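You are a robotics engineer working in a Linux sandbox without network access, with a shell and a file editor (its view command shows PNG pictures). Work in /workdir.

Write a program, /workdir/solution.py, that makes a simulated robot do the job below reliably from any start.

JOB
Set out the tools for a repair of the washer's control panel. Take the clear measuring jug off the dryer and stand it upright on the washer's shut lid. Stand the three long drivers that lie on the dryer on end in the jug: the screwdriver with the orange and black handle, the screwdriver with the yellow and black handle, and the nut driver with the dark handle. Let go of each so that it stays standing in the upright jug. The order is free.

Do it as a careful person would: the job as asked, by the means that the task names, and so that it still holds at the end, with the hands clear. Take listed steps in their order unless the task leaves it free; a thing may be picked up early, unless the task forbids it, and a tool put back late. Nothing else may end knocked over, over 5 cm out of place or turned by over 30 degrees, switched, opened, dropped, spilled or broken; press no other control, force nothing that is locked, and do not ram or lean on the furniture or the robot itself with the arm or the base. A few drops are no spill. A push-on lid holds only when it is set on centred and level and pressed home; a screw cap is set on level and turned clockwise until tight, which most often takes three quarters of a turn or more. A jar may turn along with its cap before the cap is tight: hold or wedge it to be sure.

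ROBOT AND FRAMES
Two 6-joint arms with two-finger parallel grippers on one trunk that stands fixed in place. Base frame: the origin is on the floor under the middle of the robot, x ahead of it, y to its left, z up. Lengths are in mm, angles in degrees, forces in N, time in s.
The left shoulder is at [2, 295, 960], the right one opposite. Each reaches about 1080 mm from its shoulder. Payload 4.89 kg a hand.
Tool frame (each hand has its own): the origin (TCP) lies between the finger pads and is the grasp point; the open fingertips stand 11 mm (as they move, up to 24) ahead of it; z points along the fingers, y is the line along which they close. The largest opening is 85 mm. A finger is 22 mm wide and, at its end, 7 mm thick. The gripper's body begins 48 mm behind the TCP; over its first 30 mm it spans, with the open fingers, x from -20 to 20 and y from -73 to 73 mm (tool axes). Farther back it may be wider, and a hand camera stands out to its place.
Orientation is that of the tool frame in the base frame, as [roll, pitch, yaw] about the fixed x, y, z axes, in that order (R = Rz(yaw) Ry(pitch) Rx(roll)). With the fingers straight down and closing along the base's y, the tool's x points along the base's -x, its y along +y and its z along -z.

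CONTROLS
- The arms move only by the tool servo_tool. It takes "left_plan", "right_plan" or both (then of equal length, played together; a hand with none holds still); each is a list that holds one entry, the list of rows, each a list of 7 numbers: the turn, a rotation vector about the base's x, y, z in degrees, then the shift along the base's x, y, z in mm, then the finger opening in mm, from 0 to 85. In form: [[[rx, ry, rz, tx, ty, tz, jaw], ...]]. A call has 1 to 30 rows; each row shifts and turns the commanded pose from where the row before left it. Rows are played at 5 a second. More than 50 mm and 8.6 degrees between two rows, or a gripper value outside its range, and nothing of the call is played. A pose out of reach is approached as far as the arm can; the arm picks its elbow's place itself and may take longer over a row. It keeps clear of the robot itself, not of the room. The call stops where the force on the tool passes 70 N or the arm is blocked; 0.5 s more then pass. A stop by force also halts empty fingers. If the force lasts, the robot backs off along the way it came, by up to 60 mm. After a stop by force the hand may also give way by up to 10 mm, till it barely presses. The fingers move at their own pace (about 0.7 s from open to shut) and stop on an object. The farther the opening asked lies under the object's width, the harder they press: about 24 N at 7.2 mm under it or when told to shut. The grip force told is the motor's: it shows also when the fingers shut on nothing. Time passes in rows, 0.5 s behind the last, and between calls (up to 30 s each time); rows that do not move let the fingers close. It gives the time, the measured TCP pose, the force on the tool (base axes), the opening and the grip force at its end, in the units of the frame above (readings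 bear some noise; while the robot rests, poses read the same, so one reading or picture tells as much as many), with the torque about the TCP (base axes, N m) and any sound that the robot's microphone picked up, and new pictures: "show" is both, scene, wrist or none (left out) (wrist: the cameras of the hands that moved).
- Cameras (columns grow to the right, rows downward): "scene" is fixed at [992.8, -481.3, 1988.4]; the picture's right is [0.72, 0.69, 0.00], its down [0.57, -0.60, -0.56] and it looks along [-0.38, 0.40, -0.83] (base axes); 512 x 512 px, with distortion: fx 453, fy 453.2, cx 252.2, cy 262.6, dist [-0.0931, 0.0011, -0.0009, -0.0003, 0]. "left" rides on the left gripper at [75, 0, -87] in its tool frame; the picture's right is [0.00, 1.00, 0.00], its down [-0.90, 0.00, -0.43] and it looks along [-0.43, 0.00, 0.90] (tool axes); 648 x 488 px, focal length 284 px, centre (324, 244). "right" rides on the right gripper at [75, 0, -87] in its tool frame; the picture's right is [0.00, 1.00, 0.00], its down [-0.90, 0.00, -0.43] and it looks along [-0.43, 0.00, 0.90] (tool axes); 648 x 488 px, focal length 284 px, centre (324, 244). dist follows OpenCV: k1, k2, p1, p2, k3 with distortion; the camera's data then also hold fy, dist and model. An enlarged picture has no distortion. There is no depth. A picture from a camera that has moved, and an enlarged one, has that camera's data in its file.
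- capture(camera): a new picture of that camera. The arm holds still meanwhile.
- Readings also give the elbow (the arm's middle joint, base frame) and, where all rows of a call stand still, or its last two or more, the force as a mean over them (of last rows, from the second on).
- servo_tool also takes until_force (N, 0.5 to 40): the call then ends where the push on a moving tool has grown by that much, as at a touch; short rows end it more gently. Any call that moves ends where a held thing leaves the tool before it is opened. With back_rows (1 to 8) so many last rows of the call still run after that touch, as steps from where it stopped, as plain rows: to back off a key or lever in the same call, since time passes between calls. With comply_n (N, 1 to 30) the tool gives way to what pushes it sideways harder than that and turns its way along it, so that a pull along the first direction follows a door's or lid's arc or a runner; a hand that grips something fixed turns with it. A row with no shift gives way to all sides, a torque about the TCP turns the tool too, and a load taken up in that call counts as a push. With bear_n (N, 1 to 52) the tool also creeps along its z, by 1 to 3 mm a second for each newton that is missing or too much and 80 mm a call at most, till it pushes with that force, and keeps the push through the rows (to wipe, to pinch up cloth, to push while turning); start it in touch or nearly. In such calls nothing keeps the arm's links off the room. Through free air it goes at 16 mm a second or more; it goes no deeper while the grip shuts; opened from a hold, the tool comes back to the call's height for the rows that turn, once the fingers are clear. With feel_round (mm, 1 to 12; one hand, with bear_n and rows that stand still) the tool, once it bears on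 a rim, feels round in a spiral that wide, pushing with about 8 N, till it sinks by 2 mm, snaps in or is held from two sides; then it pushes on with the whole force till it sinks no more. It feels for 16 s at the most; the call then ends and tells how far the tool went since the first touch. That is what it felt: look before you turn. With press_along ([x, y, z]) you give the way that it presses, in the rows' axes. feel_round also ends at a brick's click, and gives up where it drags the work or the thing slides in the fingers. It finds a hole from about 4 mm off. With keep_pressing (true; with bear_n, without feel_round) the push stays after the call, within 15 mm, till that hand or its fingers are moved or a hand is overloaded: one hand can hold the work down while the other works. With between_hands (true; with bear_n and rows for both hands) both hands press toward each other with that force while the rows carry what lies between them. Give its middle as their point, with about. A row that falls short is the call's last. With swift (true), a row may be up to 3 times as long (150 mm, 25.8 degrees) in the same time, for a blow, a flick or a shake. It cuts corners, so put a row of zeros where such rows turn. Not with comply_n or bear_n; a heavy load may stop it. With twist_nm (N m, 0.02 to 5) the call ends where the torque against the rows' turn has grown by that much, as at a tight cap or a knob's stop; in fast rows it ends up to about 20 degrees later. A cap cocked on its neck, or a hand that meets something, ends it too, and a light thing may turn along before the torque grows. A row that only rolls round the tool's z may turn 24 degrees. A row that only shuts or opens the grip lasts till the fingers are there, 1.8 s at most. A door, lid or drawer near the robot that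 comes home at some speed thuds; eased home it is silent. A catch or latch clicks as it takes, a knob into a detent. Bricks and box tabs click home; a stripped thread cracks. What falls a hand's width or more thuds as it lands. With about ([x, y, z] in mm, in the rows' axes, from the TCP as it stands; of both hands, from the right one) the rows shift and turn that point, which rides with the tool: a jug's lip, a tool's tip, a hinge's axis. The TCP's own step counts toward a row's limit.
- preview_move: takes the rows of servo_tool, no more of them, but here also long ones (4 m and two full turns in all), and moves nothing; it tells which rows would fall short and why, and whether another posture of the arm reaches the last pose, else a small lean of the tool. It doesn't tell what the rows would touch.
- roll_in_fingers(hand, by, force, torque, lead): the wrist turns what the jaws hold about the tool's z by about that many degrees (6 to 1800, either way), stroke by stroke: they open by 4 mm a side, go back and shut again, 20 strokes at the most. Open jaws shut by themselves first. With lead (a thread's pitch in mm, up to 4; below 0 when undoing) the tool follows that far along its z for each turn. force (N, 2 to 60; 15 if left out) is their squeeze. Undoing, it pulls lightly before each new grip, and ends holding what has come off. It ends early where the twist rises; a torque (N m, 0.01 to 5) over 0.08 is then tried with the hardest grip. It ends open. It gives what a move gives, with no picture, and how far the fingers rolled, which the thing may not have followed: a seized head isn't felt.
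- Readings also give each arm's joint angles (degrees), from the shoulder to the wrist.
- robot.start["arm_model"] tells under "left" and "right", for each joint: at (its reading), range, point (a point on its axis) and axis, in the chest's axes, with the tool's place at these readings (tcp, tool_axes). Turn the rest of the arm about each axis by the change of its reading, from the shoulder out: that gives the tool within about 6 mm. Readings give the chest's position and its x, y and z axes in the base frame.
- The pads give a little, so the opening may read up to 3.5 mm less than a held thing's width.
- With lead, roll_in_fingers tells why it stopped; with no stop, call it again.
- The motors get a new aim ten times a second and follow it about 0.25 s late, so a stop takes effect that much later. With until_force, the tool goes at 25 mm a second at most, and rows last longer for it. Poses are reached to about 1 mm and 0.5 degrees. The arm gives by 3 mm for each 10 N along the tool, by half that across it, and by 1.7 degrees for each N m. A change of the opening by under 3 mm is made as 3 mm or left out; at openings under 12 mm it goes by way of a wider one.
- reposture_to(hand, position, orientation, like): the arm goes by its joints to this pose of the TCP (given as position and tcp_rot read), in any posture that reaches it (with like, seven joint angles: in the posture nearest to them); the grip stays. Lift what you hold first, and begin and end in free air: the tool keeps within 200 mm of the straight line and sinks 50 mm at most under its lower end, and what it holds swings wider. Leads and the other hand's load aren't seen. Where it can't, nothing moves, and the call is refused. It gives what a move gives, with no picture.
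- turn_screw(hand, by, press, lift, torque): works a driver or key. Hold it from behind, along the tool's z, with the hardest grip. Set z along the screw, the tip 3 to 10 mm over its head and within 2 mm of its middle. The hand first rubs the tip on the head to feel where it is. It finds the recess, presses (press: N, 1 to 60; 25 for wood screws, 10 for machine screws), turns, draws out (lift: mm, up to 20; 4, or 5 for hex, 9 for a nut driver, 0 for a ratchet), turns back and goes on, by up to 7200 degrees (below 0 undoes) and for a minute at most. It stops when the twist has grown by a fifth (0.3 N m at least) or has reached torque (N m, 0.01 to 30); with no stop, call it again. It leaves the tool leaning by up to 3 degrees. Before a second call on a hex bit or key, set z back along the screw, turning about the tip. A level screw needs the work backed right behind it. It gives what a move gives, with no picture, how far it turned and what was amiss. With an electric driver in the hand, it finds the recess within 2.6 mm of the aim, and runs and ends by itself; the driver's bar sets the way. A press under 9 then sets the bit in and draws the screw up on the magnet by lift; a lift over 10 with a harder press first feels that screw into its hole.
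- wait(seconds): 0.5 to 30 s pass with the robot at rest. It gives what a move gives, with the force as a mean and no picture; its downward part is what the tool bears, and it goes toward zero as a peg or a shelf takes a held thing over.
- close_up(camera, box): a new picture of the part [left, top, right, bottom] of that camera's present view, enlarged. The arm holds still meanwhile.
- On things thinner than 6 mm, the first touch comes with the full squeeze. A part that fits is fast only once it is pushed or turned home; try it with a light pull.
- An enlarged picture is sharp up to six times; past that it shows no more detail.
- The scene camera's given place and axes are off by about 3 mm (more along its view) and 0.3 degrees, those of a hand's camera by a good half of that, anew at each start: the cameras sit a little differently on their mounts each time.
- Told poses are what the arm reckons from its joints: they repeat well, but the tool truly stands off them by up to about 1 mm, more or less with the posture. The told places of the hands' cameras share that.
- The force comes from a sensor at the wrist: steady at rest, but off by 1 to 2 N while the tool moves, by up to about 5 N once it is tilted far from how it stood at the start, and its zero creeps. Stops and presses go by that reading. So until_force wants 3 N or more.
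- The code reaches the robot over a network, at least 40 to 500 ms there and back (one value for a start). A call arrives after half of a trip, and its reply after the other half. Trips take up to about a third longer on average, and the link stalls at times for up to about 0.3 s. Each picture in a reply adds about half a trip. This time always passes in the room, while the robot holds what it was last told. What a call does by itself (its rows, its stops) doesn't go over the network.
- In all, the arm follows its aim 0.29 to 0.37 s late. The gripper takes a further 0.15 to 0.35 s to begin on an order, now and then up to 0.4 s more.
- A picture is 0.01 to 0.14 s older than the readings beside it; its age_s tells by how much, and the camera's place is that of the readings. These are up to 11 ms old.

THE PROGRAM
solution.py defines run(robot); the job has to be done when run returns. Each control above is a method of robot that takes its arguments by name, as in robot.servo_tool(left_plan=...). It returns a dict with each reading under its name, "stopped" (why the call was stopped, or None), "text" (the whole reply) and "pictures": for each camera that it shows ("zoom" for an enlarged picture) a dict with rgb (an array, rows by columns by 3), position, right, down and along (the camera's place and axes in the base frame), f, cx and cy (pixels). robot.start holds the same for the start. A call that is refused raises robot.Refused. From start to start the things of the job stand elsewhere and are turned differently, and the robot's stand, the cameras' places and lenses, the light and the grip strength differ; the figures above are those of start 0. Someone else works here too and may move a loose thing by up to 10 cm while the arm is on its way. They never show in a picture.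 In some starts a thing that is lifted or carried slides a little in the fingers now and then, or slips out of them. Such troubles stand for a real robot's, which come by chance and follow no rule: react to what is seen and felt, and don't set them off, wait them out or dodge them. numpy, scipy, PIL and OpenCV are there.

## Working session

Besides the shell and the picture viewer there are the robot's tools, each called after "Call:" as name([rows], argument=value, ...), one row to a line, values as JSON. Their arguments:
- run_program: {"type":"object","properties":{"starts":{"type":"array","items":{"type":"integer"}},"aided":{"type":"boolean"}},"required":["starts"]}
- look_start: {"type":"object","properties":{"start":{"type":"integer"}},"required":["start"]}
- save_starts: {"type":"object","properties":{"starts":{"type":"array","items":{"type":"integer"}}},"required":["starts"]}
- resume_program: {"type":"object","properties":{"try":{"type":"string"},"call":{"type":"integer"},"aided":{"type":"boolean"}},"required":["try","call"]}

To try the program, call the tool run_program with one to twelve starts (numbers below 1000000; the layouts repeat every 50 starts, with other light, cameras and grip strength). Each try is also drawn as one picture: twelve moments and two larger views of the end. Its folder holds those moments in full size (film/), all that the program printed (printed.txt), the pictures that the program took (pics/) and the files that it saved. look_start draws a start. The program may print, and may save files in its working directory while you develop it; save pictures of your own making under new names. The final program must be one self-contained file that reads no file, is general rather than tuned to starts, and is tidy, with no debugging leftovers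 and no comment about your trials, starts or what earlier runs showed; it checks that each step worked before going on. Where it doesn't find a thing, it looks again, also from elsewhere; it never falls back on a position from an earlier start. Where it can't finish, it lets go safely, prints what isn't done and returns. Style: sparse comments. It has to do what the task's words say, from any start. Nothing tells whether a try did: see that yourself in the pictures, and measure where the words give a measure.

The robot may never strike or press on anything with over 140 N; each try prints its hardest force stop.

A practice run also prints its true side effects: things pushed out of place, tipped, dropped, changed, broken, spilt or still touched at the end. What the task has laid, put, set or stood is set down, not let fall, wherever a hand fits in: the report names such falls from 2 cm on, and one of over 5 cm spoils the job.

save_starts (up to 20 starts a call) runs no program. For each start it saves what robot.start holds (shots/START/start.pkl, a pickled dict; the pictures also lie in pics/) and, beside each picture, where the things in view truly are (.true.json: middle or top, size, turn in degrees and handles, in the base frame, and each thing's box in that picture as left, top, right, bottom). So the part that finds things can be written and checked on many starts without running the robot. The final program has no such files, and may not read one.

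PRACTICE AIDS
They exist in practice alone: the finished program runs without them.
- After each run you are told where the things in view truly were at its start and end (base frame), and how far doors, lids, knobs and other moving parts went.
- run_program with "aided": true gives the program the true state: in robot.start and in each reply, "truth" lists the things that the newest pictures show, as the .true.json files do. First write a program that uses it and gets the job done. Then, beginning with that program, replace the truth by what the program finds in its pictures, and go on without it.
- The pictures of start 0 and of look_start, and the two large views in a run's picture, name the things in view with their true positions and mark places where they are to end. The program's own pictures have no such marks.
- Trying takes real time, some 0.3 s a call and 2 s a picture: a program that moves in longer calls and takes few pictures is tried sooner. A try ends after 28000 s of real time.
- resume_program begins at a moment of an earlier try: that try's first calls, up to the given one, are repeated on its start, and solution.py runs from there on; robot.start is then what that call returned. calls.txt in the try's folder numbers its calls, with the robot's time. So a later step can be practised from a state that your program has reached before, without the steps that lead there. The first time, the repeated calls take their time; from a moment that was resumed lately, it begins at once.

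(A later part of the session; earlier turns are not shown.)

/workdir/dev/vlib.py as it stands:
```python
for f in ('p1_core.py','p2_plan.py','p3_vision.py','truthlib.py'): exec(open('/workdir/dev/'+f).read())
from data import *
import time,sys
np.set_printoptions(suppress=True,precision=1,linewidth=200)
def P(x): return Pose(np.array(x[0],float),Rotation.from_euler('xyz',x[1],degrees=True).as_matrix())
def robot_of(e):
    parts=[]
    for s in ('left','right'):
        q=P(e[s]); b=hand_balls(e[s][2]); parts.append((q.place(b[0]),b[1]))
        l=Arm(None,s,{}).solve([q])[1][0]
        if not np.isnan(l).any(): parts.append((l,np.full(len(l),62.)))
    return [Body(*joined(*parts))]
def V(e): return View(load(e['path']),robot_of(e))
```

Call:
run_program(starts=[50,51,52,53,54,55,57,58,59,60,64,67], aided=true)

```text
start 50: the program ran to its end; ended at 338 s after 147 calls; force stops 0; side effects: none; picture: runs/012_start50/film.png
truly, at the start (base frame, mm): measuring jug middle [919.0, -155.0, 1044.0], turned 96.0 degrees; washer lid middle [683.0, 449.0, 985.0], turned to -0.0 degrees (shut 0.0, open 104.0); cross screwdriver middle [797.0, -23.0, 987.0], turned 77.0 degrees; flat screwdriver middle [629.0, -14.0, 987.0], turned -151.0 degrees; nut driver middle [653.0, -359.0, 987.0], turned -129.0 degrees
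truly, at the end (base frame, mm): measuring jug middle [618.0, 289.0, 1064.0], turned 65.0 degrees; washer lid middle [683.0, 449.0, 985.0], turned to -0.0 degrees (shut 0.0, open 104.0); cross screwdriver middle [589.0, 291.0, 1095.0], turned -66.0 degrees; flat screwdriver middle [637.0, 276.0, 1099.0], turned 148.0 degrees; nut driver middle [605.0, 245.0, 1097.0], turned 41.0 degrees
truly, parts that move: washer lid turns from 0 (shut) to 104 (open) degrees: -0 at the start, -0 to -0 on the way, -0 at the end; dryer wrinkle care dial turns from 0 (shut) to 60 (open) degrees: 0 at the start, 0 to 0 on the way, 0 at the end; dryer timer dial turns from 0 (shut) to 180 (open) degrees: -0 at the start, -0 to -0 on the way, -0 at the end; dryer heat dial turns from 0 (shut) to 120 (open) degrees: 0 at the start, 0 to 0 on the way, 0 at the end; dryer start button slides from 0 (shut) to 5 (open) mm: -0 at the start, -0 to -0 on the way, -0 at the end; washer start button slides from 0 (shut) to 5 (open) mm: -0 at the start, -0 to -0 on the way, -0 at the end; washer cycle dial turns from 0 (shut) to 250 (open) degrees: 0 at the start, 0 to 0 on the way, 0 at the end; dryer drum turns from 0 (shut) to 360 (open) degrees: 0 at the start, 0 to 0 on the way, 0 at the end
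measuring jug: it is not where it was
orange screwdriver: it slipped out of the fingers
yellow screwdriver: it slipped out of the fingers
The jug stands on the washer's lid with the three drivers standing in it.

start 51: the program ran to its end; ended at 272 s after 119 calls; force stops 0; side effects: none; picture: runs/012_start51/film.png
truly, at the start (base frame, mm): measuring jug middle [878.0, -120.0, 1044.0], turned 97.0 degrees; washer lid middle [733.0, 499.0, 985.0], turned to -0.0 degrees (shut 0.0, open 104.0); cross screwdriver middle [761.0, 21.0, 987.0], turned -2.0 degrees; flat screwdriver middle [650.0, -178.0, 987.0], turned 69.0 degrees; nut driver middle [651.0, -431.0, 987.0], turned 121.0 degrees
truly, at the end (base frame, mm): measuring jug middle [665.0, 337.0, 1064.0], turned 63.0 degrees; washer lid middle [733.0, 499.0, 985.0], turned to -0.0 degrees (shut 0.0, open 104.0); cross screwdriver middle [675.0, 304.0, 1094.0], turned 138.0 degrees; flat screwdriver middle [627.0, 323.0, 1100.0], turned -46.0 degrees; nut driver middle [636.0, 294.0, 1105.0], turned -4.0 degrees
truly, parts that move: washer lid turns from 0 (shut) to 104 (open) degrees: -0 at the start, -0 to -0 on the way, -0 at the end; dryer timer dial turns from 0 (shut) to 180 (open) degrees: -0 at the start, -0 to -0 on the way, -0 at the end; dryer wrinkle care dial turns from 0 (shut) to 60 (open) degrees: 0 at the start, 0 to 0 on the way, 0 at the end; dryer heat dial turns from 0 (shut) to 120 (open) degrees: 0 at the start, 0 to 0 on the way, 0 at the end; dryer start button slides from 0 (shut) to 5 (open) mm: -0 at the start, -0 to -0 on the way, -0 at the end; washer start button slides from 0 (shut) to 5 (open) mm: -0 at the start, -0 to -0 on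 the way, -0 at the end; washer cycle dial turns from 0 (shut) to 250 (open) degrees: 0 at the start, 0 to 0 on the way, 0 at the end; dryer door turns from 0 (shut) to 115 (open) degrees: 0 at the start, 0 to 0 on the way, 0 at the end
measuring jug: it is not where it was
orange screwdriver: it slipped out of the fingers
The jug stands on the washer's lid with the three drivers standing in it.

start 52: the program ran to its end; ended at 250 s after 108 calls; force stops 0; side effects: none; picture: runs/012_start52/film.png
truly, at the start (base frame, mm): measuring jug middle [799.0, -197.0, 1044.0], turned -105.0 degrees; washer lid middle [683.0, 349.0, 985.0], turned to -0.0 degrees (shut 0.0, open 104.0); cross screwdriver middle [690.0, -114.0, 987.0], turned -90.0 degrees; flat screwdriver middle [526.0, -119.0, 987.0], turned -57.0 degrees; nut driver middle [576.0, -360.0, 987.0], turned -151.0 degrees
truly, at the end (base frame, mm): measuring jug middle [631.0, 240.0, 1064.0], turned -101.0 degrees; washer lid middle [683.0, 349.0, 985.0], turned to -0.0 degrees (shut 0.0, open 104.0); cross screwdriver middle [613.0, 270.0, 1094.0], turned -67.0 degrees; flat screwdriver middle [660.0, 255.0, 1100.0], turned 167.0 degrees; nut driver middle [616.0, 224.0, 1104.0], turned 27.0 degrees
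truly, parts that move: washer lid turns from 0 (shut) to 104 (open) degrees: -0 at the start, -0 to -0 on the way, -0 at the end; dryer heat dial turns from 0 (shut) to 120 (open) degrees: 0 at the start, 0 to 0 on the way, 0 at the end; dryer wrinkle care dial turns from 0 (shut) to 60 (open) degrees: 0 at the start, 0 to 0 on the way, 0 at the end; dryer timer dial turns from 0 (shut) to 180 (open) degrees: -0 at the start, -0 to -0 on the way, -0 at the end; washer start button slides from 0 (shut) to 5 (open) mm: -0 at the start, -0 to -0 on the way, -0 at the end; washer cycle dial turns from 0 (shut) to 250 (open) degrees: 0 at the start, 0 to 0 on the way, 0 at the end; washer temperature dial turns from 0 (shut) to 120 (open) degrees: 0 at the start, 0 to 0 on the way, 0 at the end; dryer start button slides from 0 (shut) to 5 (open) mm: -0 at the start, -0 to -0 on the way, -0 at the end
orange screwdriver: it is not where it was
The jug stands on the washer's lid with the three drivers standing in it.

start 53: the program ran to its end; ended at 264 s after 114 calls; force stops 0; side effects: none; picture: runs/012_start53/film.png
truly, at the start (base frame, mm): measuring jug middle [804.0, -160.0, 1044.0], turned 36.0 degrees; washer lid middle [733.0, 349.0, 985.0], turned to -0.0 degrees (shut 0.0, open 104.0); cross screwdriver middle [790.0, -334.0, 987.0], turned -172.0 degrees; flat screwdriver middle [660.0, -150.0, 987.0], turned -90.0 degrees; nut driver middle [561.0, -171.0, 987.0], turned -97.0 degrees
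truly, at the end (base frame, mm): measuring jug middle [676.0, 221.0, 1064.0], turned 10.0 degrees; washer lid middle [733.0, 349.0, 985.0], turned to -0.0 degrees (shut 0.0, open 104.0); cross screwdriver middle [647.0, 238.0, 1094.0], turned -82.0 degrees; flat screwdriver middle [687.0, 223.0, 1100.0], turned 178.0 degrees; nut driver middle [661.0, 196.0, 1098.0], turned 57.0 degrees
truly, parts that move: washer lid turns from 0 (shut) to 104 (open) degrees: -0 at the start, -0 to -0 on the way, -0 at the end; dryer wrinkle care dial turns from 0 (shut) to 60 (open) degrees: 0 at the start, 0 to 0 on the way, 0 at the end; dryer heat dial turns from 0 (shut) to 120 (open) degrees: 0 at the start, 0 to 0 on the way, 0 at the end; dryer timer dial turns from 0 (shut) to 180 (open) degrees: -0 at the start, -0 to -0 on the way, -0 at the end; washer start button slides from 0 (shut) to 5 (open) mm: -0 at the start, -0 to -0 on the way, -0 at the end; dryer start button slides from 0 (shut) to 5 (open) mm: -0 at the start, -0 to -0 on the way, -0 at the end; washer cycle dial turns from 0 (shut) to 250 (open) degrees: 0 at the start, 0 to 0 on the way, 0 at the end; dryer drum turns from 0 (shut) to 360 (open) degrees: 0 at the start, 0 to 0 on the way, 0 at the end
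The jug stands on the washer's lid with the three drivers standing in it.

start 54: the program ran to its end; ended at 259 s after 112 calls; force stops 0; side effects: none; picture: runs/012_start54/film.png
truly, at the start (base frame, mm): measuring jug middle [830.0, -256.0, 1044.0], turned -91.0 degrees; washer lid middle [683.0, 349.0, 985.0], turned to -0.0 degrees (shut 0.0, open 104.0); cross screwdriver middle [824.0, -79.0, 987.0], turned 11.0 degrees; flat screwdriver middle [593.0, -106.0, 987.0], turned -27.0 degrees; nut driver middle [561.0, -371.0, 987.0], turned -24.0 degrees
truly, at the end (base frame, mm): measuring jug middle [638.0, 235.0, 1064.0], turned -125.0 degrees; washer lid middle [683.0, 349.0, 985.0], turned to -0.0 degrees (shut 0.0, open 104.0); cross screwdriver middle [626.0, 262.0, 1094.0], turned -65.0 degrees; flat screwdriver middle [669.0, 239.0, 1097.0], turned 145.0 degrees; nut driver middle [655.0, 213.0, 1105.0], turned 74.0 degrees
truly, parts that move: washer lid turns from 0 (shut) to 104 (open) degrees: -0 at the start, -0 to -0 on the way, -0 at the end; dryer wrinkle care dial turns from 0 (shut) to 60 (open) degrees: 0 at the start, 0 to 0 on the way, 0 at the end; dryer timer dial turns from 0 (shut) to 180 (open) degrees: -0 at the start, -0 to -0 on the way, -0 at the end; dryer heat dial turns from 0 (shut) to 120 (open) degrees: 0 at the start, 0 to 0 on the way, 0 at the end; dryer start button slides from 0 (shut) to 5 (open) mm: -0 at the start, -0 to -0 on the way, -0 at the end; washer start button slides from 0 (shut) to 5 (open) mm: -0 at the start, -0 to -0 on the way, -0 at the end; washer cycle dial turns from 0 (shut) to 250 (open) degrees: 0 at the start, 0 to 0 on the way, 0 at the end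; washer temperature dial turns from 0 (shut) to 120 (open) degrees: 0 at the start, 0 to 0 on the way, 0 at the end
The jug stands on the washer's lid with the three drivers standing in it.

start 55: the program ran to its end; ended at 248 s after 112 calls; force stops 0; side effects: none; picture: runs/012_start55/film.png
truly, at the start (base frame, mm): measuring jug middle [896.0, -336.0, 1044.0], turned 69.0 degrees; washer lid middle [683.0, 299.0, 985.0], turned to -0.0 degrees (shut 0.0, open 104.0); cross screwdriver middle [760.0, -230.0, 987.0], turned -90.0 degrees; flat screwdriver middle [668.0, -282.0, 987.0], turned 81.0 degrees; nut driver middle [552.0, -495.0, 987.0], turned 77.0 degrees
truly, at the end (base frame, mm): measuring jug middle [671.0, 245.0, 1064.0], turned 61.0 degrees; washer lid middle [683.0, 299.0, 985.0], turned to -0.0 degrees (shut 0.0, open 104.0); cross screwdriver middle [641.0, 249.0, 1095.0], turned -68.0 degrees; flat screwdriver middle [688.0, 234.0, 1098.0], turned 157.0 degrees; nut driver middle [654.0, 204.0, 1098.0], turned 57.0 degrees
truly, parts that move: washer lid turns from 0 (shut) to 104 (open) degrees: -0 at the start, -0 to -0 on the way, -0 at the end; dryer wrinkle care dial turns from 0 (shut) to 60 (open) degrees: 0 at the start, 0 to 0 on the way, 0 at the end; dryer timer dial turns from 0 (shut) to 180 (open) degrees: -0 at the start, -0 to -0 on the way, -0 at the end; dryer heat dial turns from 0 (shut) to 120 (open) degrees: 0 at the start, 0 to 0 on the way, 0 at the end; dryer start button slides from 0 (shut) to 5 (open) mm: -0 at the start, -0 to -0 on the way, -0 at the end; washer start button slides from 0 (shut) to 5 (open) mm: -0 at the start, -0 to -0 on the way, -0 at the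 end; washer cycle dial turns from 0 (shut) to 250 (open) degrees: 0 at the start, 0 to 0 on the way, 0 at the end; washer temperature dial turns from 0 (shut) to 120 (open) degrees: 0 at the start, 0 to 0 on the way, 0 at the end
The jug stands on the washer's lid with the three drivers standing in it.

start 57: the program ran to its end; ended at 338 s after 138 calls; force stops 0; side effects: none; picture: runs/012_start57/film.png
truly, at the start (base frame, mm): measuring jug middle [831.0, -323.0, 1044.0], turned 64.0 degrees; washer lid middle [683.0, 399.0, 985.0], turned to -0.0 degrees (shut 0.0, open 104.0); cross screwdriver middle [635.0, -288.0, 987.0], turned -77.0 degrees; flat screwdriver middle [534.0, -69.0, 987.0], turned 19.0 degrees; nut driver middle [541.0, -372.0, 987.0], turned 98.0 degrees
truly, at the end (base frame, mm): measuring jug middle [615.0, 280.0, 1064.0], turned 100.0 degrees; washer lid middle [683.0, 399.0, 985.0], turned to -0.0 degrees (shut 0.0, open 104.0); cross screwdriver middle [597.0, 280.0, 1095.0], turned -65.0 degrees; flat screwdriver middle [643.0, 264.0, 1099.0], turned 161.0 degrees; nut driver middle [612.0, 231.0, 1104.0], turned 52.0 degrees
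truly, parts that move: washer lid turns from 0 (shut) to 104 (open) degrees: -0 at the start, -0 to -0 on the way, -0 at the end; dryer timer dial turns from 0 (shut) to 180 (open) degrees: -0 at the start, -0 to -0 on the way, -0 at the end; dryer wrinkle care dial turns from 0 (shut) to 60 (open) degrees: 0 at the start, 0 to 0 on the way, 0 at the end; dryer start button slides from 0 (shut) to 5 (open) mm: -0 at the start, -0 to -0 on the way, -0 at the end; dryer heat dial turns from 0 (shut) to 120 (open) degrees: 0 at the start, 0 to 0 on the way, 0 at the end; washer start button slides from 0 (shut) to 5 (open) mm: -0 at the start, -0 to -0 on the way, -0 at the end; washer cycle dial turns from 0 (shut) to 250 (open) degrees: 0 at the start, 0 to 0 on the way, 0 at the end; dryer door turns from 0 (shut) to 115 (open) degrees: 0 at the start, 0 to 0 on the way, 0 at the end
nut driver: it slipped out of the fingers
nut driver: it slipped out of the fingers
The jug stands on the washer's lid with the three drivers standing in it.

start 58: the program ran to its end; ended at 624 s after 293 calls; force stops 0; side effects: water jug tipped; picture: runs/012_start58/film.png
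truly, at the start (base frame, mm): measuring jug middle [886.0, -69.0, 1044.0], turned -4.0 degrees; washer lid middle [683.0, 399.0, 985.0], turned to -0.0 degrees (shut 0.0, open 104.0); cross screwdriver middle [847.0, -177.0, 987.0], turned -178.0 degrees; flat screwdriver middle [598.0, -245.0, 987.0], turned 79.0 degrees; nut driver middle [537.0, -530.0, 987.0], turned 98.0 degrees
truly, at the end (base frame, mm): measuring jug middle [720.0, 56.0, 1034.0], turned -6.0 degrees; washer lid middle [683.0, 399.0, 985.0], turned to -0.0 degrees (shut 0.0, open 104.0); cross screwdriver middle [847.0, -177.0, 987.0], turned -178.0 degrees; flat screwdriver middle [598.0, -245.0, 987.0], turned 79.0 degrees; nut driver middle [537.0, -530.0, 987.0], turned 98.0 degrees
truly, parts that move: washer lid turns from 0 (shut) to 104 (open) degrees: -0 at the start, -0 to -0 on the way, -0 at the end; dryer heat dial turns from 0 (shut) to 120 (open) degrees: 0 at the start, 0 to 0 on the way, 0 at the end; dryer wrinkle care dial turns from 0 (shut) to 60 (open) degrees: 0 at the start, 0 to 0 on the way, 0 at the end; dryer timer dial turns from 0 (shut) to 180 (open) degrees: -0 at the start, -0 to -0 on the way, -0 at the end; washer start button slides from 0 (shut) to 5 (open) mm: -0 at the start, -0 to -0 on the way, -0 at the end; dryer start button slides from 0 (shut) to 5 (open) mm: -0 at the start, -0 to -0 on the way, -0 at the end; washer cycle dial turns from 0 (shut) to 250 (open) degrees: -0 at the start, -0 to -0 on the way, -0 at the end
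measuring jug: it slipped out of the fingers
measuring jug: it does not show where it was
measuring jug: it does not show where it was
measuring jug: it does not show where it was
measuring jug: it does not show where it was
measuring jug: it does not show where it was
measuring jug: it does not show upright
measuring jug: it does not show where it was
measuring jug: it does not show where it was
measuring jug: it does not show where it was
measuring jug: it is not where it was
measuring jug: it does not show where it was
measuring jug: it does not show where it was
measuring jug: it does not show where it was
measuring jug: it does not show where it was
measuring jug: it does not show where it was
measuring jug: it does not show where it was
measuring jug: it does not show where it was
measuring jug: it does not show where it was
measuring jug: it does not show where it was
Not seen to stand in its place: measuring jug, orange screwdriver, yellow screwdriver, nut driver

start 59: the program ran to its end; ended at 406 s after 193 calls; force stops 0; side effects: none; picture: runs/012_start59/film.png
truly, at the start (base frame, mm): measuring jug middle [891.0, -115.0, 1044.0], turned 143.0 degrees; washer lid middle [683.0, 349.0, 985.0], turned to -0.0 degrees (shut 0.0, open 104.0); cross screwdriver middle [707.0, -355.0, 987.0], turned 178.0 degrees; flat screwdriver middle [704.0, -130.0, 987.0], turned -113.0 degrees; nut driver middle [500.0, -250.0, 987.0], turned 98.0 degrees
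truly, at the end (base frame, mm): measuring jug middle [635.0, 239.0, 1064.0], turned -136.0 degrees; washer lid middle [683.0, 349.0, 985.0], turned to -0.0 degrees (shut 0.0, open 104.0); cross screwdriver middle [623.0, 263.0, 1094.0], turned -65.0 degrees; flat screwdriver middle [670.0, 246.0, 1100.0], turned 159.0 degrees; nut driver middle [623.0, 219.0, 1105.0], turned -2.0 degrees
truly, parts that move: washer lid turns from 0 (shut) to 104 (open) degrees: -0 at the start, -0 to -0 on the way, -0 at the end; dryer heat dial turns from 0 (shut) to 120 (open) degrees: 0 at the start, 0 to 0 on the way, 0 at the end; dryer wrinkle care dial turns from 0 (shut) to 60 (open) degrees: 0 at the start, 0 to 0 on the way, 0 at the end; washer start button slides from 0 (shut) to 5 (open) mm: -0 at the start, -0 to -0 on the way, -0 at the end; dryer timer dial turns from 0 (shut) to 180 (open) degrees: -0 at the start, -0 to -0 on the way, -0 at the end; dryer start button slides from 0 (shut) to 5 (open) mm: -0 at the start, -0 to -0 on the way, -0 at the end; washer cycle dial turns from 0 (shut) to 250 (open) degrees: 0 at the start, 0 to 0 on the way, 0 at the end; washer temperature dial turns from 0 (shut) to 120 (open) degrees: -0 at the start, -0 to -0 on the way, -0 at the end
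orange screwdriver: it slipped out of the fingers
orange screwdriver: it slipped out of the fingers
orange screwdriver: it slipped out of the fingers
yellow screwdriver: it slipped out of the fingers
The jug stands on the washer's lid with the three drivers standing in it.

start 60: the program ran to its end; ended at 282 s after 124 calls; force stops 0; side effects: none; picture: runs/012_start60/film.png
truly, at the start (base frame, mm): measuring jug middle [895.0, -154.0, 1044.0], turned -91.0 degrees; washer lid middle [683.0, 349.0, 985.0], turned to -0.0 degrees (shut 0.0, open 104.0); cross screwdriver middle [710.0, -165.0, 987.0], turned 90.0 degrees; flat screwdriver middle [526.0, -151.0, 987.0], turned 129.0 degrees; nut driver middle [570.0, -368.0, 987.0], turned -143.0 degrees
truly, at the end (base frame, mm): measuring jug middle [630.0, 240.0, 1064.0], turned -119.0 degrees; washer lid middle [683.0, 349.0, 985.0], turned to -0.0 degrees (shut 0.0, open 104.0); cross screwdriver middle [621.0, 268.0, 1093.0], turned -64.0 degrees; flat screwdriver middle [664.0, 250.0, 1099.0], turned 163.0 degrees; nut driver middle [628.0, 219.0, 1104.0], turned 37.0 degrees
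truly, parts that move: washer lid turns from 0 (shut) to 104 (open) degrees: -0 at the start, -0 to -0 on the way, -0 at the end; dryer heat dial turns from 0 (shut) to 120 (open) degrees: 0 at the start, 0 to 0 on the way, 0 at the end; dryer wrinkle care dial turns from 0 (shut) to 60 (open) degrees: 0 at the start, 0 to 0 on the way, 0 at the end; dryer timer dial turns from 0 (shut) to 180 (open) degrees: -0 at the start, -0 to -0 on the way, -0 at the end; washer start button slides from 0 (shut) to 5 (open) mm: -0 at the start, -0 to -0 on the way, -0 at the end; dryer start button slides from 0 (shut) to 5 (open) mm: -0 at the start, -0 to -0 on the way, -0 at the end; washer cycle dial turns from 0 (shut) to 250 (open) degrees: 0 at the start, 0 to 0 on the way, 0 at the end; washer temperature dial turns from 0 (shut) to 120 (open) degrees: 0 at the start, 0 to 0 on the way, 0 at the end
orange screwdriver: it is not where it was
The jug stands on the washer's lid with the three drivers standing in it.

start 64: the program ran to its end; ended at 249 s after 118 calls; force stops 0; side effects: none; picture: runs/012_start64/film.png
truly, at the start (base frame, mm): measuring jug middle [865.0, -183.0, 1044.0], turned -25.0 degrees; washer lid middle [683.0, 549.0, 985.0], turned to -0.0 degrees (shut 0.0, open 104.0); cross screwdriver middle [707.0, -89.0, 987.0], turned 88.0 degrees; flat screwdriver middle [542.0, 67.0, 987.0], turned -46.0 degrees; nut driver middle [538.0, -371.0, 985.0], turned 157.0 degrees
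truly, at the end (base frame, mm): measuring jug middle [608.0, 387.0, 1064.0], turned 44.0 degrees; washer lid middle [683.0, 549.0, 985.0], turned to -0.0 degrees (shut 0.0, open 104.0); cross screwdriver middle [615.0, 355.0, 1094.0], turned 141.0 degrees; flat screwdriver middle [567.0, 368.0, 1098.0], turned -43.0 degrees; nut driver middle [576.0, 338.0, 1103.0], turned 4.0 degrees
truly, parts that move: washer lid turns from 0 (shut) to 104 (open) degrees: -0 at the start, -0 to -0 on the way, -0 at the end; dryer timer dial turns from 0 (shut) to 180 (open) degrees: -0 at the start, -0 to -0 on the way, -0 at the end; dryer wrinkle care dial turns from 0 (shut) to 60 (open) degrees: 0 at the start, 0 to 0 on the way, 0 at the end; dryer start button slides from 0 (shut) to 5 (open) mm: -0 at the start, -0 to -0 on the way, -0 at the end; dryer heat dial turns from 0 (shut) to 120 (open) degrees: 0 at the start, 0 to 0 on the way, 0 at the end; cold supply valve turns from 0 (shut) to 270 (open) degrees: 270 at the start, 270 to 270 on the way, 270 at the end; washer start button slides from 0 (shut) to 5 (open) mm: -0 at the start, -0 to -0 on the way, -0 at the end; washer cycle dial turns from 0 (shut) to 250 (open) degrees: 0 at the start, 0 to 0 on the way, 0 at the end
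yellow screwdriver: it is not where it was
The jug stands on the washer's lid with the three drivers standing in it.

start 67: the program ran to its end; ended at 834 s after 343 calls; force stops 0; side effects: none; picture: runs/012_start67/film.png
truly, at the start (base frame, mm): measuring jug middle [937.0, -485.0, 1044.0], turned 92.0 degrees; washer lid middle [733.0, 399.0, 985.0], turned to -0.0 degrees (shut 0.0, open 104.0); cross screwdriver middle [826.0, -103.0, 987.0], turned -48.0 degrees; flat screwdriver middle [694.0, -359.0, 987.0], turned 79.0 degrees; nut driver middle [559.0, -426.0, 987.0], turned -111.0 degrees
truly, at the end (base frame, mm): measuring jug middle [639.0, 217.0, 1064.0], turned -152.0 degrees; washer lid middle [733.0, 399.0, 985.0], turned to -0.0 degrees (shut 0.0, open 104.0); cross screwdriver middle [675.0, 212.0, 1094.0], turned 159.0 degrees; flat screwdriver middle [640.0, 195.0, 1093.0], turned 9.0 degrees; nut driver middle [580.0, -404.0, 987.0], turned 90.0 degrees
truly, parts that move: washer lid turns from 0 (shut) to 104 (open) degrees: -0 at the start, -0 to -0 on the way, -0 at the end; dryer start button slides from 0 (shut) to 5 (open) mm: -0 at the start, -0 to -0 on the way, -0 at the end; dryer timer dial turns from 0 (shut) to 180 (open) degrees: -0 at the start, -0 to -0 on the way, -0 at the end; dryer wrinkle care dial turns from 0 (shut) to 60 (open) degrees: 0 at the start, 0 to 0 on the way, 0 at the end; dryer heat dial turns from 0 (shut) to 120 (open) degrees: 0 at the start, 0 to 0 on the way, 0 at the end; cold supply valve turns from 0 (shut) to 270 (open) degrees: 270 at the start, 270 to 270 on the way, 270 at the end; washer start button slides from 0 (shut) to 5 (open) mm: -0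 at the start, -0 to -0 on the way, -0 at the end; washer cycle dial turns from 0 (shut) to 250 (open) degrees: 0 at the start, 0 to 0 on the way, 0 at the end
Not seen to stand in its place: nut driver
```

```bash
cd /workdir/dev && python3 summ.py ../runs/012_* | cut -c1-420; cut -c1-230 ../runs/012_start58/notes.txt | head -42
```

```text
012_start50 jugfit 0.58 GUARD 8} left [  6.6  16.6 -38.1] set2 SLIP h2(0.68) [o17/126 short 2] o16/128(.72) SLIP set1 h5(0.56) [y17/-23 short 5] o17/127(.70) y19/-30(.67) h5(0.54) [d20/-143 short 4] o16/127(.68) y19/-32(.65) d31/-140(.54) CHECK o16/127(.53) y19/-33(.63) d31/-139(.51)
012_start51 jugfit 0.59 GUARD 8} left [ 0.6  3.5 -5.7] set-1 SLIP h3(0.62) [o16/-53 short -1] o18/-54(.74) h2(0.68) [y19/141 short 2] o19/-51(.79) y17/145(.70) h6(0.58) [d22/-173 short 2] o18/-55(.69) y17/145(.51) d24/-170(.64) CHECK o18/-51(.58) y17/145(.48) d21/175(.63)
012_start52 jugfit 0.61 set-1 GUARD 8} left [  0.7  -0.7 -13.2] h2(0.73) [o16/125 short -2] o17/133(.64) h6(0.69) [y17/-26 short 1] o18/124(.70) y17/-25(.76) h3(0.59) [d20/-144 short 1] o20/118(.75) y17/-23(.70) d21/-153(.68) CHECK o19/121(.53) y17/-24(.71) d22/-146(.64)
012_start53 jugfit 0.50 set-0 set0 h1(0.71) [o16/106 short -2] o19/104(.70) h6(0.66) [y17/-13 short 3] o18/107(.73) y17/-9(.84) h5(0.67) [d20/-119 short 2] o19/106(.80) y18/-9(.56) d31/-118(.65) CHECK o18/107(.56) y18/-11(.64) d30/-117(.70)
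012_start54 jugfit 0.53 set-1 set0 h1(0.74) [o17/123 short 3] o17/126(.79) h2(0.68) [y19/-26 short 4] o17/125(.77) y19/-29(.75) h0(0.59) [d20/-101 short 6] o17/122(.75) y21/-44(.60) d15/-98(.53) CHECK o16/125(.66) y21/-46(.60) d19/-107(.53)
012_start55 jugfit 0.51 set-0 set0 h3(0.75) [o16/122 short 2] o16/123(.80) h3(0.69) [y19/-29 short 3] o15/123(.82) y20/-34(.81) h4(0.58) [d20/-118 short 1] o15/123(.79) y20/-32(.70) d28/-122(.58) CHECK o15/122(.66) y19/-32(.73) d30/-122(.72)
012_start57 jugfit 0.54 set3 h2(0.74) [o16/125 short 1] o18/125(.81) set1 h2(0.67) [y17/-23 short 2] o18/128(.80) y17/-27(.83) SLIP SLIP h0(0.62) [d19/-130 short 1] o18/126(.81) y18/-30(.67) d20/-130(.63) CHECK o17/123(.70) y18/-30(.69) d20/-132(.58)
012_start58 jugfit 0.29 SLIP
012_start59 jugfit 0.35 set-0 SLIP SLIP set0 SLIP h3(0.78) [o17/124 short 1] o18/124(.79) SLIP h2(0.69) [y19/-27 short 6] o19/125(.69) y17/-23(.83) h4(0.61) GUARD 6} left [ 1.   4.6 -7.9] h3(0.42) RETRACE h2(0.67) GUARD 6} left [ 2.6 -0.5 -4. ] h4(0.55) RETRACE h3(0.68) [d22/-177 short 5] o18/128(.68) y17/-32(.72) d21/180(.64) CHECK o18/125(.56) y17/-32(.73) d20/-176(.64)
012_start60 jugfit 0.39 set-0 set2 h5(0.68) [o17/124 short -3] o19/133(.61) h4(0.57) [y17/-26 short 0] o20/119(.69) y17/-22(.71) h5(0.59) [d20/-130 short 2] o20/124(.77) y18/-27(.70) d20/-141(.60) CHECK o21/124(.58) y17/-26(.70) d21/-136(.63)
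012_start64 jugfit 0.37 set0 h4(0.62) [o17/-49 short -2] o17/-49(.80) h3(0.71) [y19/145 short 0] o18/-49(.83) y19/148(.68) h9(0.61) [d22/-169 short 0] o18/-49(.80) y19/148(.61) d26/-169(.56) CHECK o17/-49(.73) y19/149(.59) d24/-172(.61)
012_start67 jugfit 0.59 set-1 h3(0.67) [o16/-27 short -1] o16/-29(.74) h4(0.62) [y21/-163 short 0] o17/-32(.69) y24/-168(.66) plan_carry:NONE set1 plan_carry:NONE set0 plan_carry:NONE set2 plan_carry:NONE set1 plan_carry:NONE set0 plan_carry:NONE set0 plan_carry:NONE set0 plan_carry:NONE set2 plan_carry:NONE set1 plan_carry:NONE set1 plan_carry:NONE set0 plan_carry:NONE set0 plan_carry:NONE set2 plan_carry:NONE set0 
0 survey[]
  view0 left survey jug:[886, -69, 1044]/-4/0 orange:[903, -175, 987]/-178/0 yellow:[586, -304, 987]/79/0 dark:[547, -597, 987]/98/0
  view1 right survey jug:[886, -69, 1044]/-4/0 orange:[903, -175, 987]/-178/0 yellow:[586, -304, 987]/79/0 dark:[547, -597, 987]/98/0
    find_machines -> [<lid [690. 408. 992.]>, 0.56] (0.2s)
4 move_jug[]
  4 search[jug]
    view2 right search jug:[886, -69, 1044]/-4/0 orange:[903, -175, 987]/-178/0 yellow:[586, -304, 987]/79/0 dark:[547, -597, 987]/98/0
    see_drivers 2 {dark: <dark mid [ 546. -592.  987.] tip [ 521. -415.  979.] yaw 98>, yellow: <yellow mid [ 585. -301.  987.] tip [ 616. -140.  977.] yaw 79>, orange: <orange mid [ 899. -173.  987.] tip [ 745. -178.  978.] yaw -
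      find_jug -> [<jug [865. -65. 972.] 55>, 0.52, 0.30] (0.1s)
    view3 left search jug:[886, -69, 1044]/-4/0 orange:[903, -175, 987]/-178/0 yellow:[586, -304, 987]/79/0 dark:[547, -597, 987]/98/0
    see_drivers 3 {orange: <orange mid [ 900. -168.  987.] tip [ 746. -173.  978.] yaw -178>}
      find_jug -> [<jug [866. -62. 972.] -80>, 0.87, 0.34] (0.1s)
    view4 right search jug:[886, -69, 1044]/-4/0 orange:[903, -175, 987]/-178/0 yellow:[586, -304, 987]/79/0 dark:[547, -597, 987]/98/0
    see_drivers 4 {orange: <orange mid [ 898. -173.  987.] tip [ 744. -178.  978.] yaw -178>}
      find_jug -> [<jug [871. -67. 972.] -3>, 0.75, 0.92] (0.1s)
    search -> True
    plan_jug -> [<pose [ 871. -122. 1101.]>, [23 ..<pose [ 660.  222. 1147.]>], <pose [ 660.  222. 1121.]>] (0.3s)
  18 pick[right, <jug [871. -67. 972.] -3>, <pose [ 871. -122. 1101.]>, 26.00]
    view5 right sight jug:[886, -69, 1044]/-4/0 orange:[903, -175, 987]/-178/0 yellow:[586, -304, 987]/79/0 dark:[547, -597, 987]/98/0
      find_jug -> [<jug [871. -66. 972.] -4>, 0.80, 0.87] (0.1s)
    play right 16 {'until_force': 8} left [-1.   0.2  0.8] w 50.5 F [-1.0, -0.7, 1.0] None []
    view6 right sight jug:[886, -69, 1044]/-4/0 orange:[903, -175, 987]/-178/0 yellow:[586, -304, 987]/79/0 dark:[547, -597, 987]/98/0
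      find_jug -> [<jug [871. -65. 972.] -27>, 0.44, 0.26] (0.1s)
    grip 0 -> 5.5
  play right 23 {} left [-34.1 100.7  -0.2] w 0.0 F [-1.0, -1.0, -0.2] stopped in row 19 (right hand): the held thing left the tool []
  35 let_go[]
    grip 48.0 -> 48.4
41 move_jug[]
  41 search[jug]
    view7 right search jug:[720, 56, 1034]/-6/59 orange:[903, -175, 987]/-178/0 yellow:[586, -304, 987]/79/0 dark:[547, -597, 987]/98/0
    see_drivers 7 {dark: <dark mid [ 547. -593.  987.] tip [ 521. -416.  979.] yaw 98>, yellow: <yellow mid [ 586. -301.  987.] tip [ 619. -140.  977.] yaw 79>, orange: <orange mid [ 899. -174.  987.] tip [ 745. -181.  978.] yaw -
      find_jug -> [<jug [ 502. -524.  972.] 91>, 0.44, 0.25] (0.2s)
    view8 left search jug:[720, 56, 1034]/-6/59 orange:[903, -175, 987]/-178/0 yellow:[586, -304, 987]/79/0 dark:[547, -597, 987]/98/0
    see_drivers 8 {orange: <orange mid [ 900. -165.  987.] tip [ 746. -177.  978.] yaw -175>}
      find_jug -> [<jug [501. 682. 992.] 55>, 0.43, 0.30] (0.1s)
    view9 right search jug:[720, 56, 1034]/-6/59 orange:[903, -175, 987]/-178/0 yellow:[586, -304, 987]/79/0 dark:[547, -597, 987]/98/0
    see_drivers 9 {orange: <orange mid [ 898. -174.  987.] tip [ 745. -178.  978.] yaw -178>}
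      find_jug -> [<jug [ 759. -555.  972.] -60>, 0.44, 0.47] (0.1s)
    view10 right search jug:[720, 56, 1034]/-6/59 orange:[903, -175, 987]/-178/0 yellow:[586, -304, 987]/79/0 dark:[547, -597, 987]/98/0
    see_drivers 10 {yellow: <yellow mid [ 586. -301.  987.] tip [ 616. -140.  977.] yaw 80>, orange: <orange mid [ 899. -173.  987.] tip [ 745. -176.  978.] yaw -179>}
      find_jug -> [<jug [ 493. -214.  972.] -137>, 0.45, 0.31] (0.2s)
    view11 right search jug:[720, 56, 1034]/-6/59 orange:[903, -175, 987]/-178/0 yellow:[586, -304, 987]/79/0 dark:[547, -597, 987]/98/0 bar:[750, -578, 987]/-90/0
```

View /workdir/runs/012_start58/film.png

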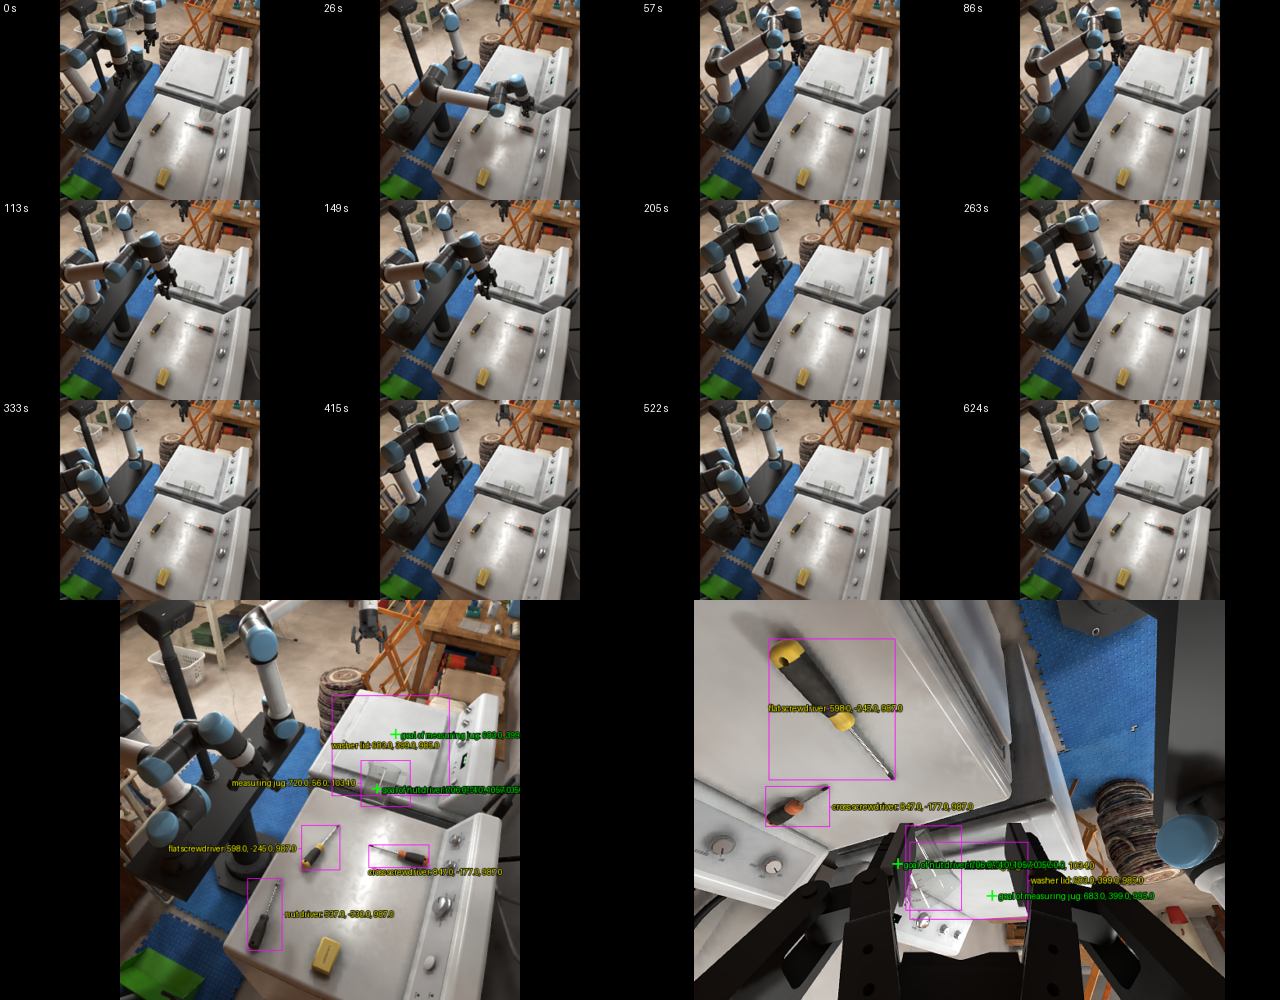

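```bash
cd /workdir/dev && grep -v "view\|see_drivers\|play\|grip" ../runs/012_start67/notes.txt | cut -c1-250 | head -60; cat t21.py; cat t2.py
```

```text
0 survey[]
    find_machines -> [<lid [732. 401. 992.]>, 0.66] (0.2s)
5 move_jug[]
  5 search[jug]
      find_jug -> [<jug [ 934. -498.  972.] 94>, 0.81, 0.97] (0.1s)
    search -> True
    plan_jug -> [<pose [ 879. -509. 1101.]>, [39 ..<pose [ 684.  177. 1147.]>], <pose [ 684.  177. 1121.]>] (0.2s)
  11 pick[right, <jug [ 934. -498.  972.] 94>, <pose [ 879. -509. 1101.]>, 26.00]
      find_jug -> [<jug [ 937. -494.  972.] 93>, 0.81, 1.20] (0.1s)
      find_jug -> [<jug [ 938. -494.  972.] -125>, 0.59, 0.38] (0.1s)
  32 set_down[<pose [ 684.  177. 1121.]>]
    37 let_go[]
    find_jug -> [<jug [648. 222. 992.] -152>, 1.02, 0.94] (0.2s)
42 stand[orange]
  42 search[orange]
    search -> True
    find_jug -> [<jug [651. 221. 992.] -155>, 1.01, 0.94] (0.1s)
    plan_carry -> [<orange mid [ 688.  208. 1144.] tip [649. 228. 996.] yaw 152>, <pose [ 689.  196. 1173.]>, [61 ..<pose [ 733.   48. 1048.]>], [27 ..<pose [ 709.  158. 1337.]>]] (1.3s)
  46 pick[right, <orange mid [784. -66. 987.] tip [ 887. -180.  978.] yaw -48>, <pose [ 764.  -44. 1000.]>, 48.00]
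  64 insert[<orange mid [13.  0. 29.] tip [119.   0. 141.] yaw -0>]
      plan_carry -> [<orange mid [ 688.  208. 1144.] tip [649. 228. 996.] yaw 152>, <pose [ 689.  196. 1173.]>, [61 ..<pose [ 733.   48. 1047.]>], [27 ..<pose [ 709.  158. 1337.]>]] (1.3s)
      find_jug -> [<jug [652. 220. 992.] -157>, 0.84, 0.81] (0.1s)
      find_held -> [<orange mid [11.  0. 27.] tip [118.   0. 138.] yaw -0>, 0.67] (0.4s)
      find_jug -> [<jug [651. 221. 992.] -154>, 1.04, 0.80] (0.1s)
    102 let_go[]
    find_jug -> [<jug [651. 221. 992.] -155>, 1.01, 0.90] (0.1s)
    find_standing -> [<orange mid [ 687.  206. 1144.] tip [649. 227. 996.] yaw 150>, 0.74] (0.8s)
106 stand[yellow]
  106 search[yellow]
    search -> True
    find_jug -> [<jug [651. 221. 992.] -155>, 1.01, 0.95] (0.1s)
    plan_carry -> [<yellow mid [ 624.  189. 1149.] tip [680. 206. 996.] yaw 17>, <pose [ 605.  180. 1174.]>, [19 ..<pose [ 733.   48. 1048.]>], [30 ..<pose [ 559.  166. 1341.]>]] (2.7s)
  111 pick[right, <yellow mid [ 678. -416.  987.] tip [ 709. -256.  977.] yaw 79>, <pose [ 673. -446. 1000.]>, 48.00]
  129 insert[<yellow mid [13. -0. 29.] tip [126.  -0. 148.] yaw 0>]
      plan_carry -> [<yellow mid [ 624.  189. 1149.] tip [680. 206. 996.] yaw 17>, <pose [ 605.  180. 1174.]>, [19 ..<pose [ 733.   48. 1048.]>], [30 ..<pose [ 559.  166. 1341.]>]] (2.6s)
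      find_jug -> [<jug [652. 220. 992.] -157>, 0.83, 0.75] (0.1s)
      find_held -> [<yellow mid [ 9. -0. 28.] tip [123.  -0. 146.] yaw 0>, 0.62] (0.3s)
      find_jug -> [<jug [651. 221. 992.] -155>, 0.97, 0.95] (0.1s)
    157 let_go[]
    find_jug -> [<jug [651. 221. 992.] -154>, 0.93, 0.94] (0.1s)
    find_standing -> [<orange mid [ 688.  206. 1143.] tip [649. 230. 996.] yaw 148>, 0.69] (0.7s)
    find_standing -> [<yellow mid [ 619.  193. 1146.] tip [684. 207. 996.] yaw 13>, 0.66] (0.7s)
162 stand[dark]
  162 search[dark]
    search -> True
    find_jug -> [<jug [652. 220. 992.] -155>, 0.93, 0.94] (0.1s)
    plan_carry -> None (5.1s)
  168 shift[<dark mid [ 578. -367.  987.] tip [ 510. -532.  979.] yaw -112>]
      plan_shift -> [<pose [ 574. -378.  998.]>, [28 ..<pose [ 580. -406. 1046.]>], <pose [ 580. -406.  998.]>] (0.3s)
    168 pick[right, <dark mid [ 578. -367.  987.] tip [ 510. -532.  979.] yaw -112>, <pose [ 574. -378.  998.]>, 48.00]
    193 set_down[<pose [ 580. -406.  998.]>]
      201 let_go[]
206 stand[dark]
    find_jug -> [<jug [652. 220. 992.] -155>, 0.93, 0.95] (0.1s)
    plan_carry -> None (5.3s)
  206 shift[<dark mid [ 580. -418.  986.] tip [ 580. -239.  978.] yaw 90>]
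      plan_shift -> [<pose [ 580. -406.  998.]>, [5 ..<pose [ 580. -456. 1046.]>], <pose [ 580. -456.  998.]>] (0.3s)
    206 pick[right, <dark mid [ 580. -418.  986.] tip [ 580. -239.  978.] yaw 90>, <pose [ 580. -406.  998.]>, 48.00]
    225 set_down[<pose [ 580. -456.  998.]>]
      233 let_go[]
from t2 import *
from collections import Counter
rng=np.random.default_rng(int(sys.argv[1])); N=int(sys.argv[2])
R,L=Arm(None,'right',{}),Arm(None,'left',{})
def body(side,q): return Arm(None,side,{side+'_position':q.p,side+'_tcp_rot':Rotation.from_matrix(q.R).as_euler('xyz',degrees=True),side+'_grip_width':85}).body
C=Counter()
for n in range(N):
    s=rng.integers(30); T=layout(s); M=T['machines']; goal=jug_spot(M); LB=left_body(goal)
    soap=Clutter(M.lid+[67,-849+rng.uniform(-150,60),-5]+[0,15,0],np.zeros(3),38); soap.b=soap.a-[0,30,0]
    ds=[T[k] for k in LENGTH]
    if min(soap.distance(np.concatenate([d.balls()[0] for d in ds]+[T['jug'].balls()[0]])))<20: soap.a=soap.a+[500,0,0]; soap.b=soap.b+[500,0,0]
    # displaced jug
    for _ in range(100):
        J=Jug(T['jug'].foot+heading(rng.uniform(0,360))*rng.uniform(50,100),T['jug'].yaw+rng.uniform(-40,40))
        p,r=J.balls()
        if M.inside(J.foot,DRYER)>50 and min((o.distance(p)-r).min() for o in ds+[soap])>3 and (M.distance(p[12:])-6).min()>3: break
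    t=time.time(); pj=plan_jug(R,J,M,ds+[soap,LB],goal); t=time.time()-t
    C['jug',pj is not None]+=1
    if pj is None or t>3: print('jug',s,J.foot-M.lid,J.yaw,len(jug_grasps(R,J,M,ds+[soap,LB])),pj is not None,'%.1f'%t)
    else:
        ov=Pose(M.lid+[-185,-735,408],aim(0,13))
        if plan_travel(R,ov,pj[0].backed(APPROACH),85,[M,J,LB,soap]+ds) is None: print('jug travel',s)
    # a driver anywhere
    jug=Jug(goal+heading(rng.uniform(0,360))*rng.uniform(0,10),rng.uniform(0,360))
    k=rng.integers(3); kind=list(LENGTH)[k]; ahead=bearing(goal-R.base)
    standing=[leaning(q,jug,ahead+a+rng.normal()*15,rng.uniform(10,40),rng.uniform(0,12),1) for q,a in zip(list(LENGTH)[:k],(75,-75))]
    rest=ds[k+1:]
    where=rng.choice(['moved','dryer','washer'])
    for _ in range(1000):
        if where=='moved': c=ds[k].middle+heading(rng.uniform(0,360))*rng.uniform(50,100); yaw=ds[k].yaw+rng.uniform(-40,40)
        elif where=='dryer': c=M.lid+[rng.uniform(-232,290),rng.uniform(-1068,-400),0]; yaw=rng.uniform(0,360)
        else: c=goal+[rng.uniform(-200,200),rng.uniform(-220,200),0]; yaw=rng.uniform(0,360)
        b,a=resting(kind,M,np.array([[c[0],c[1],yaw,0,0]])); D=Driver(kind,b[0],a[0]); p,r=D.balls()
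        if borne(M,b,a)[0]>0.99 and abs(a[0,2])<0.2 and min((o.distance(p)-r).min() for o in rest+[soap,jug])>1 and max(M.inside(D.at(70),DRYER),M.inside(D.at(70),WASHER))>5 and (p[:,0]-M.lid[0]<(DRYER[1] if where!='washer' else WASHER[1])-10).all(): break
    oth=rest+[soap,jug]+standing; t=time.time(); res='none'
    ov=Pose(M.lid+[-185,-735,408],aim(0,13)); lo=Pose(M.lid+[-185,20,408],aim(0,13))
    g=standing_grasp(R,D,M,oth+[LB]); arm=R
    if g is not None and plan_carry(R,g.moved(DRIVER_LIFT*UP),D.held_by(g),jug,standing,M,oth+[LB]): res='direct'
    else:
        res=''; E=D; g=None
        for step in range(3):
            for half,a in product((False,True),(R,L)):
                ps=plan_shift(a,R,E,M,oth+[LB if a is R else body('right',ov)],half)
                if ps: break
            if not ps: res+='NONE'; break
            res+=a.side[0]+'h'*half+'H'*int(ps[1][0].p[2]>1200)+' '
            if g is None: g,arm=ps[0],a
            E=E.held_by(ps[0]).placed_by(ps[2]); g2=standing_grasp(R,E,M,oth+[LB])
            if g2 is not None and plan_carry(R,g2.moved(DRIVER_LIFT*UP),E.held_by(g2),jug,standing,M,oth+[LB]): break
        else: res+='NOEND'
    if res!='NONE' and plan_travel(arm,ov if arm is R else lo,g.backed(APPROACH),85,[M,D,LB if arm is R else body('right',ov)]+oth) is None: res+='-NOTRAVEL'
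    C[str(where),res]+=1; t=time.time()-t
    if 'NO' in res or t>20: print(where,res,s,kind,'mid-lid',D.middle-M.lid,'mid-jug',D.middle-jug.foot,'yaw %.0f'%D.yaw,'grasps',len(shifting_grasps(R,D,M,oth+[LB])),len(shifting_grasps(L,D,M,oth)),'%.1f'%t,flush=True)
print(sorted(C.items(),key=str))
from vlib import *
import pickle
np.set_printoptions(suppress=True,precision=0)
def left_body(foot):
    q=looking(foot+370*heading(120)+350*UP,foot+140*UP)
    return Arm(None,'left',{'left_position':q.p,'left_tcp_rot':Rotation.from_matrix(q.R).as_euler('xyz',degrees=True),'left_grip_width':85}).body
def layout(s):
    return true_things(json.load(open(f'/workdir/shots/{s}/pics/000_scene.true.json'))['things'])
if __name__=='__main__':
  for s in range(30):
    T=layout(s)
    arm=Arm(None,'right',{}); M=T['machines']; t0=time.time()
    ds=[T[k] for k in LENGTH]
    goal=jug_spot(M); LB=left_body(goal)
    pj=plan_jug(arm,T['jug'],M,ds+[LB],goal)
    if pj is None: print(s,'NO JUG PLAN'); continue
    g=pj[0]; spin=bearing(pj[2].R@g.R[0]); z=np.array([q.p[2]-g.p[2] for q in pj[1]])
    txt=f"{s} {time.time()-t0:.1f}s n{len(z)} hi{(z>47).sum()} pitch {np.degrees(np.arccos(-g.R[2,2])):.0f} off {wrap(bearing(g.p-T['jug'].foot)-T['jug'].yaw):.0f} spin {spin:.0f}|"
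    jug=Jug(goal,T['jug'].yaw+spin); standing=[]
    for D in ds:
        oth=[o for o in ds if o is not D and o.kind not in [x.kind for x in standing]]+[jug,LB]+standing
        g=standing_grasp(arm,D,M,oth)
        if g is None:
            ps=plan_shift(arm,arm,D,M,oth,False)
            if ps is None: txt+=' NOSHIFT'; continue
            D=D.held_by(ps[0]).placed_by(ps[2]); g=standing_grasp(arm,D,M,oth); txt+=f' shift{len(ps[1])}'
        held=D.held_by(g); pe=plan_carry(arm,g.moved(DRIVER_LIFT*UP),held,jug,standing,M,oth)
        if pe is None: txt+=' NOENTRY'; continue
        txt+=f" lw{len(pe[2])} up{len(pe[3])}"
        G=pe[0]; ah=bearing(jug.foot-arm.base); dn=way_down(arm,held,G,pe[1])
        txt+=f" a{wrap(bearing(-G.axis)-ah):.0f} s{(G.tip-jug.foot)@heading(bearing(-G.axis)+90):.0f} l{np.degrees(np.arccos(-G.axis[2])):.0f} c{clearance([pe[1]],hand_balls(48),standing+[jug]):.0f}/{min(99,clearance(dn+[pe[1]],held.balls(),standing)):.0f} |"
        standing.append(G)
    print(txt,f'{time.time()-t0:.1f}s')
```

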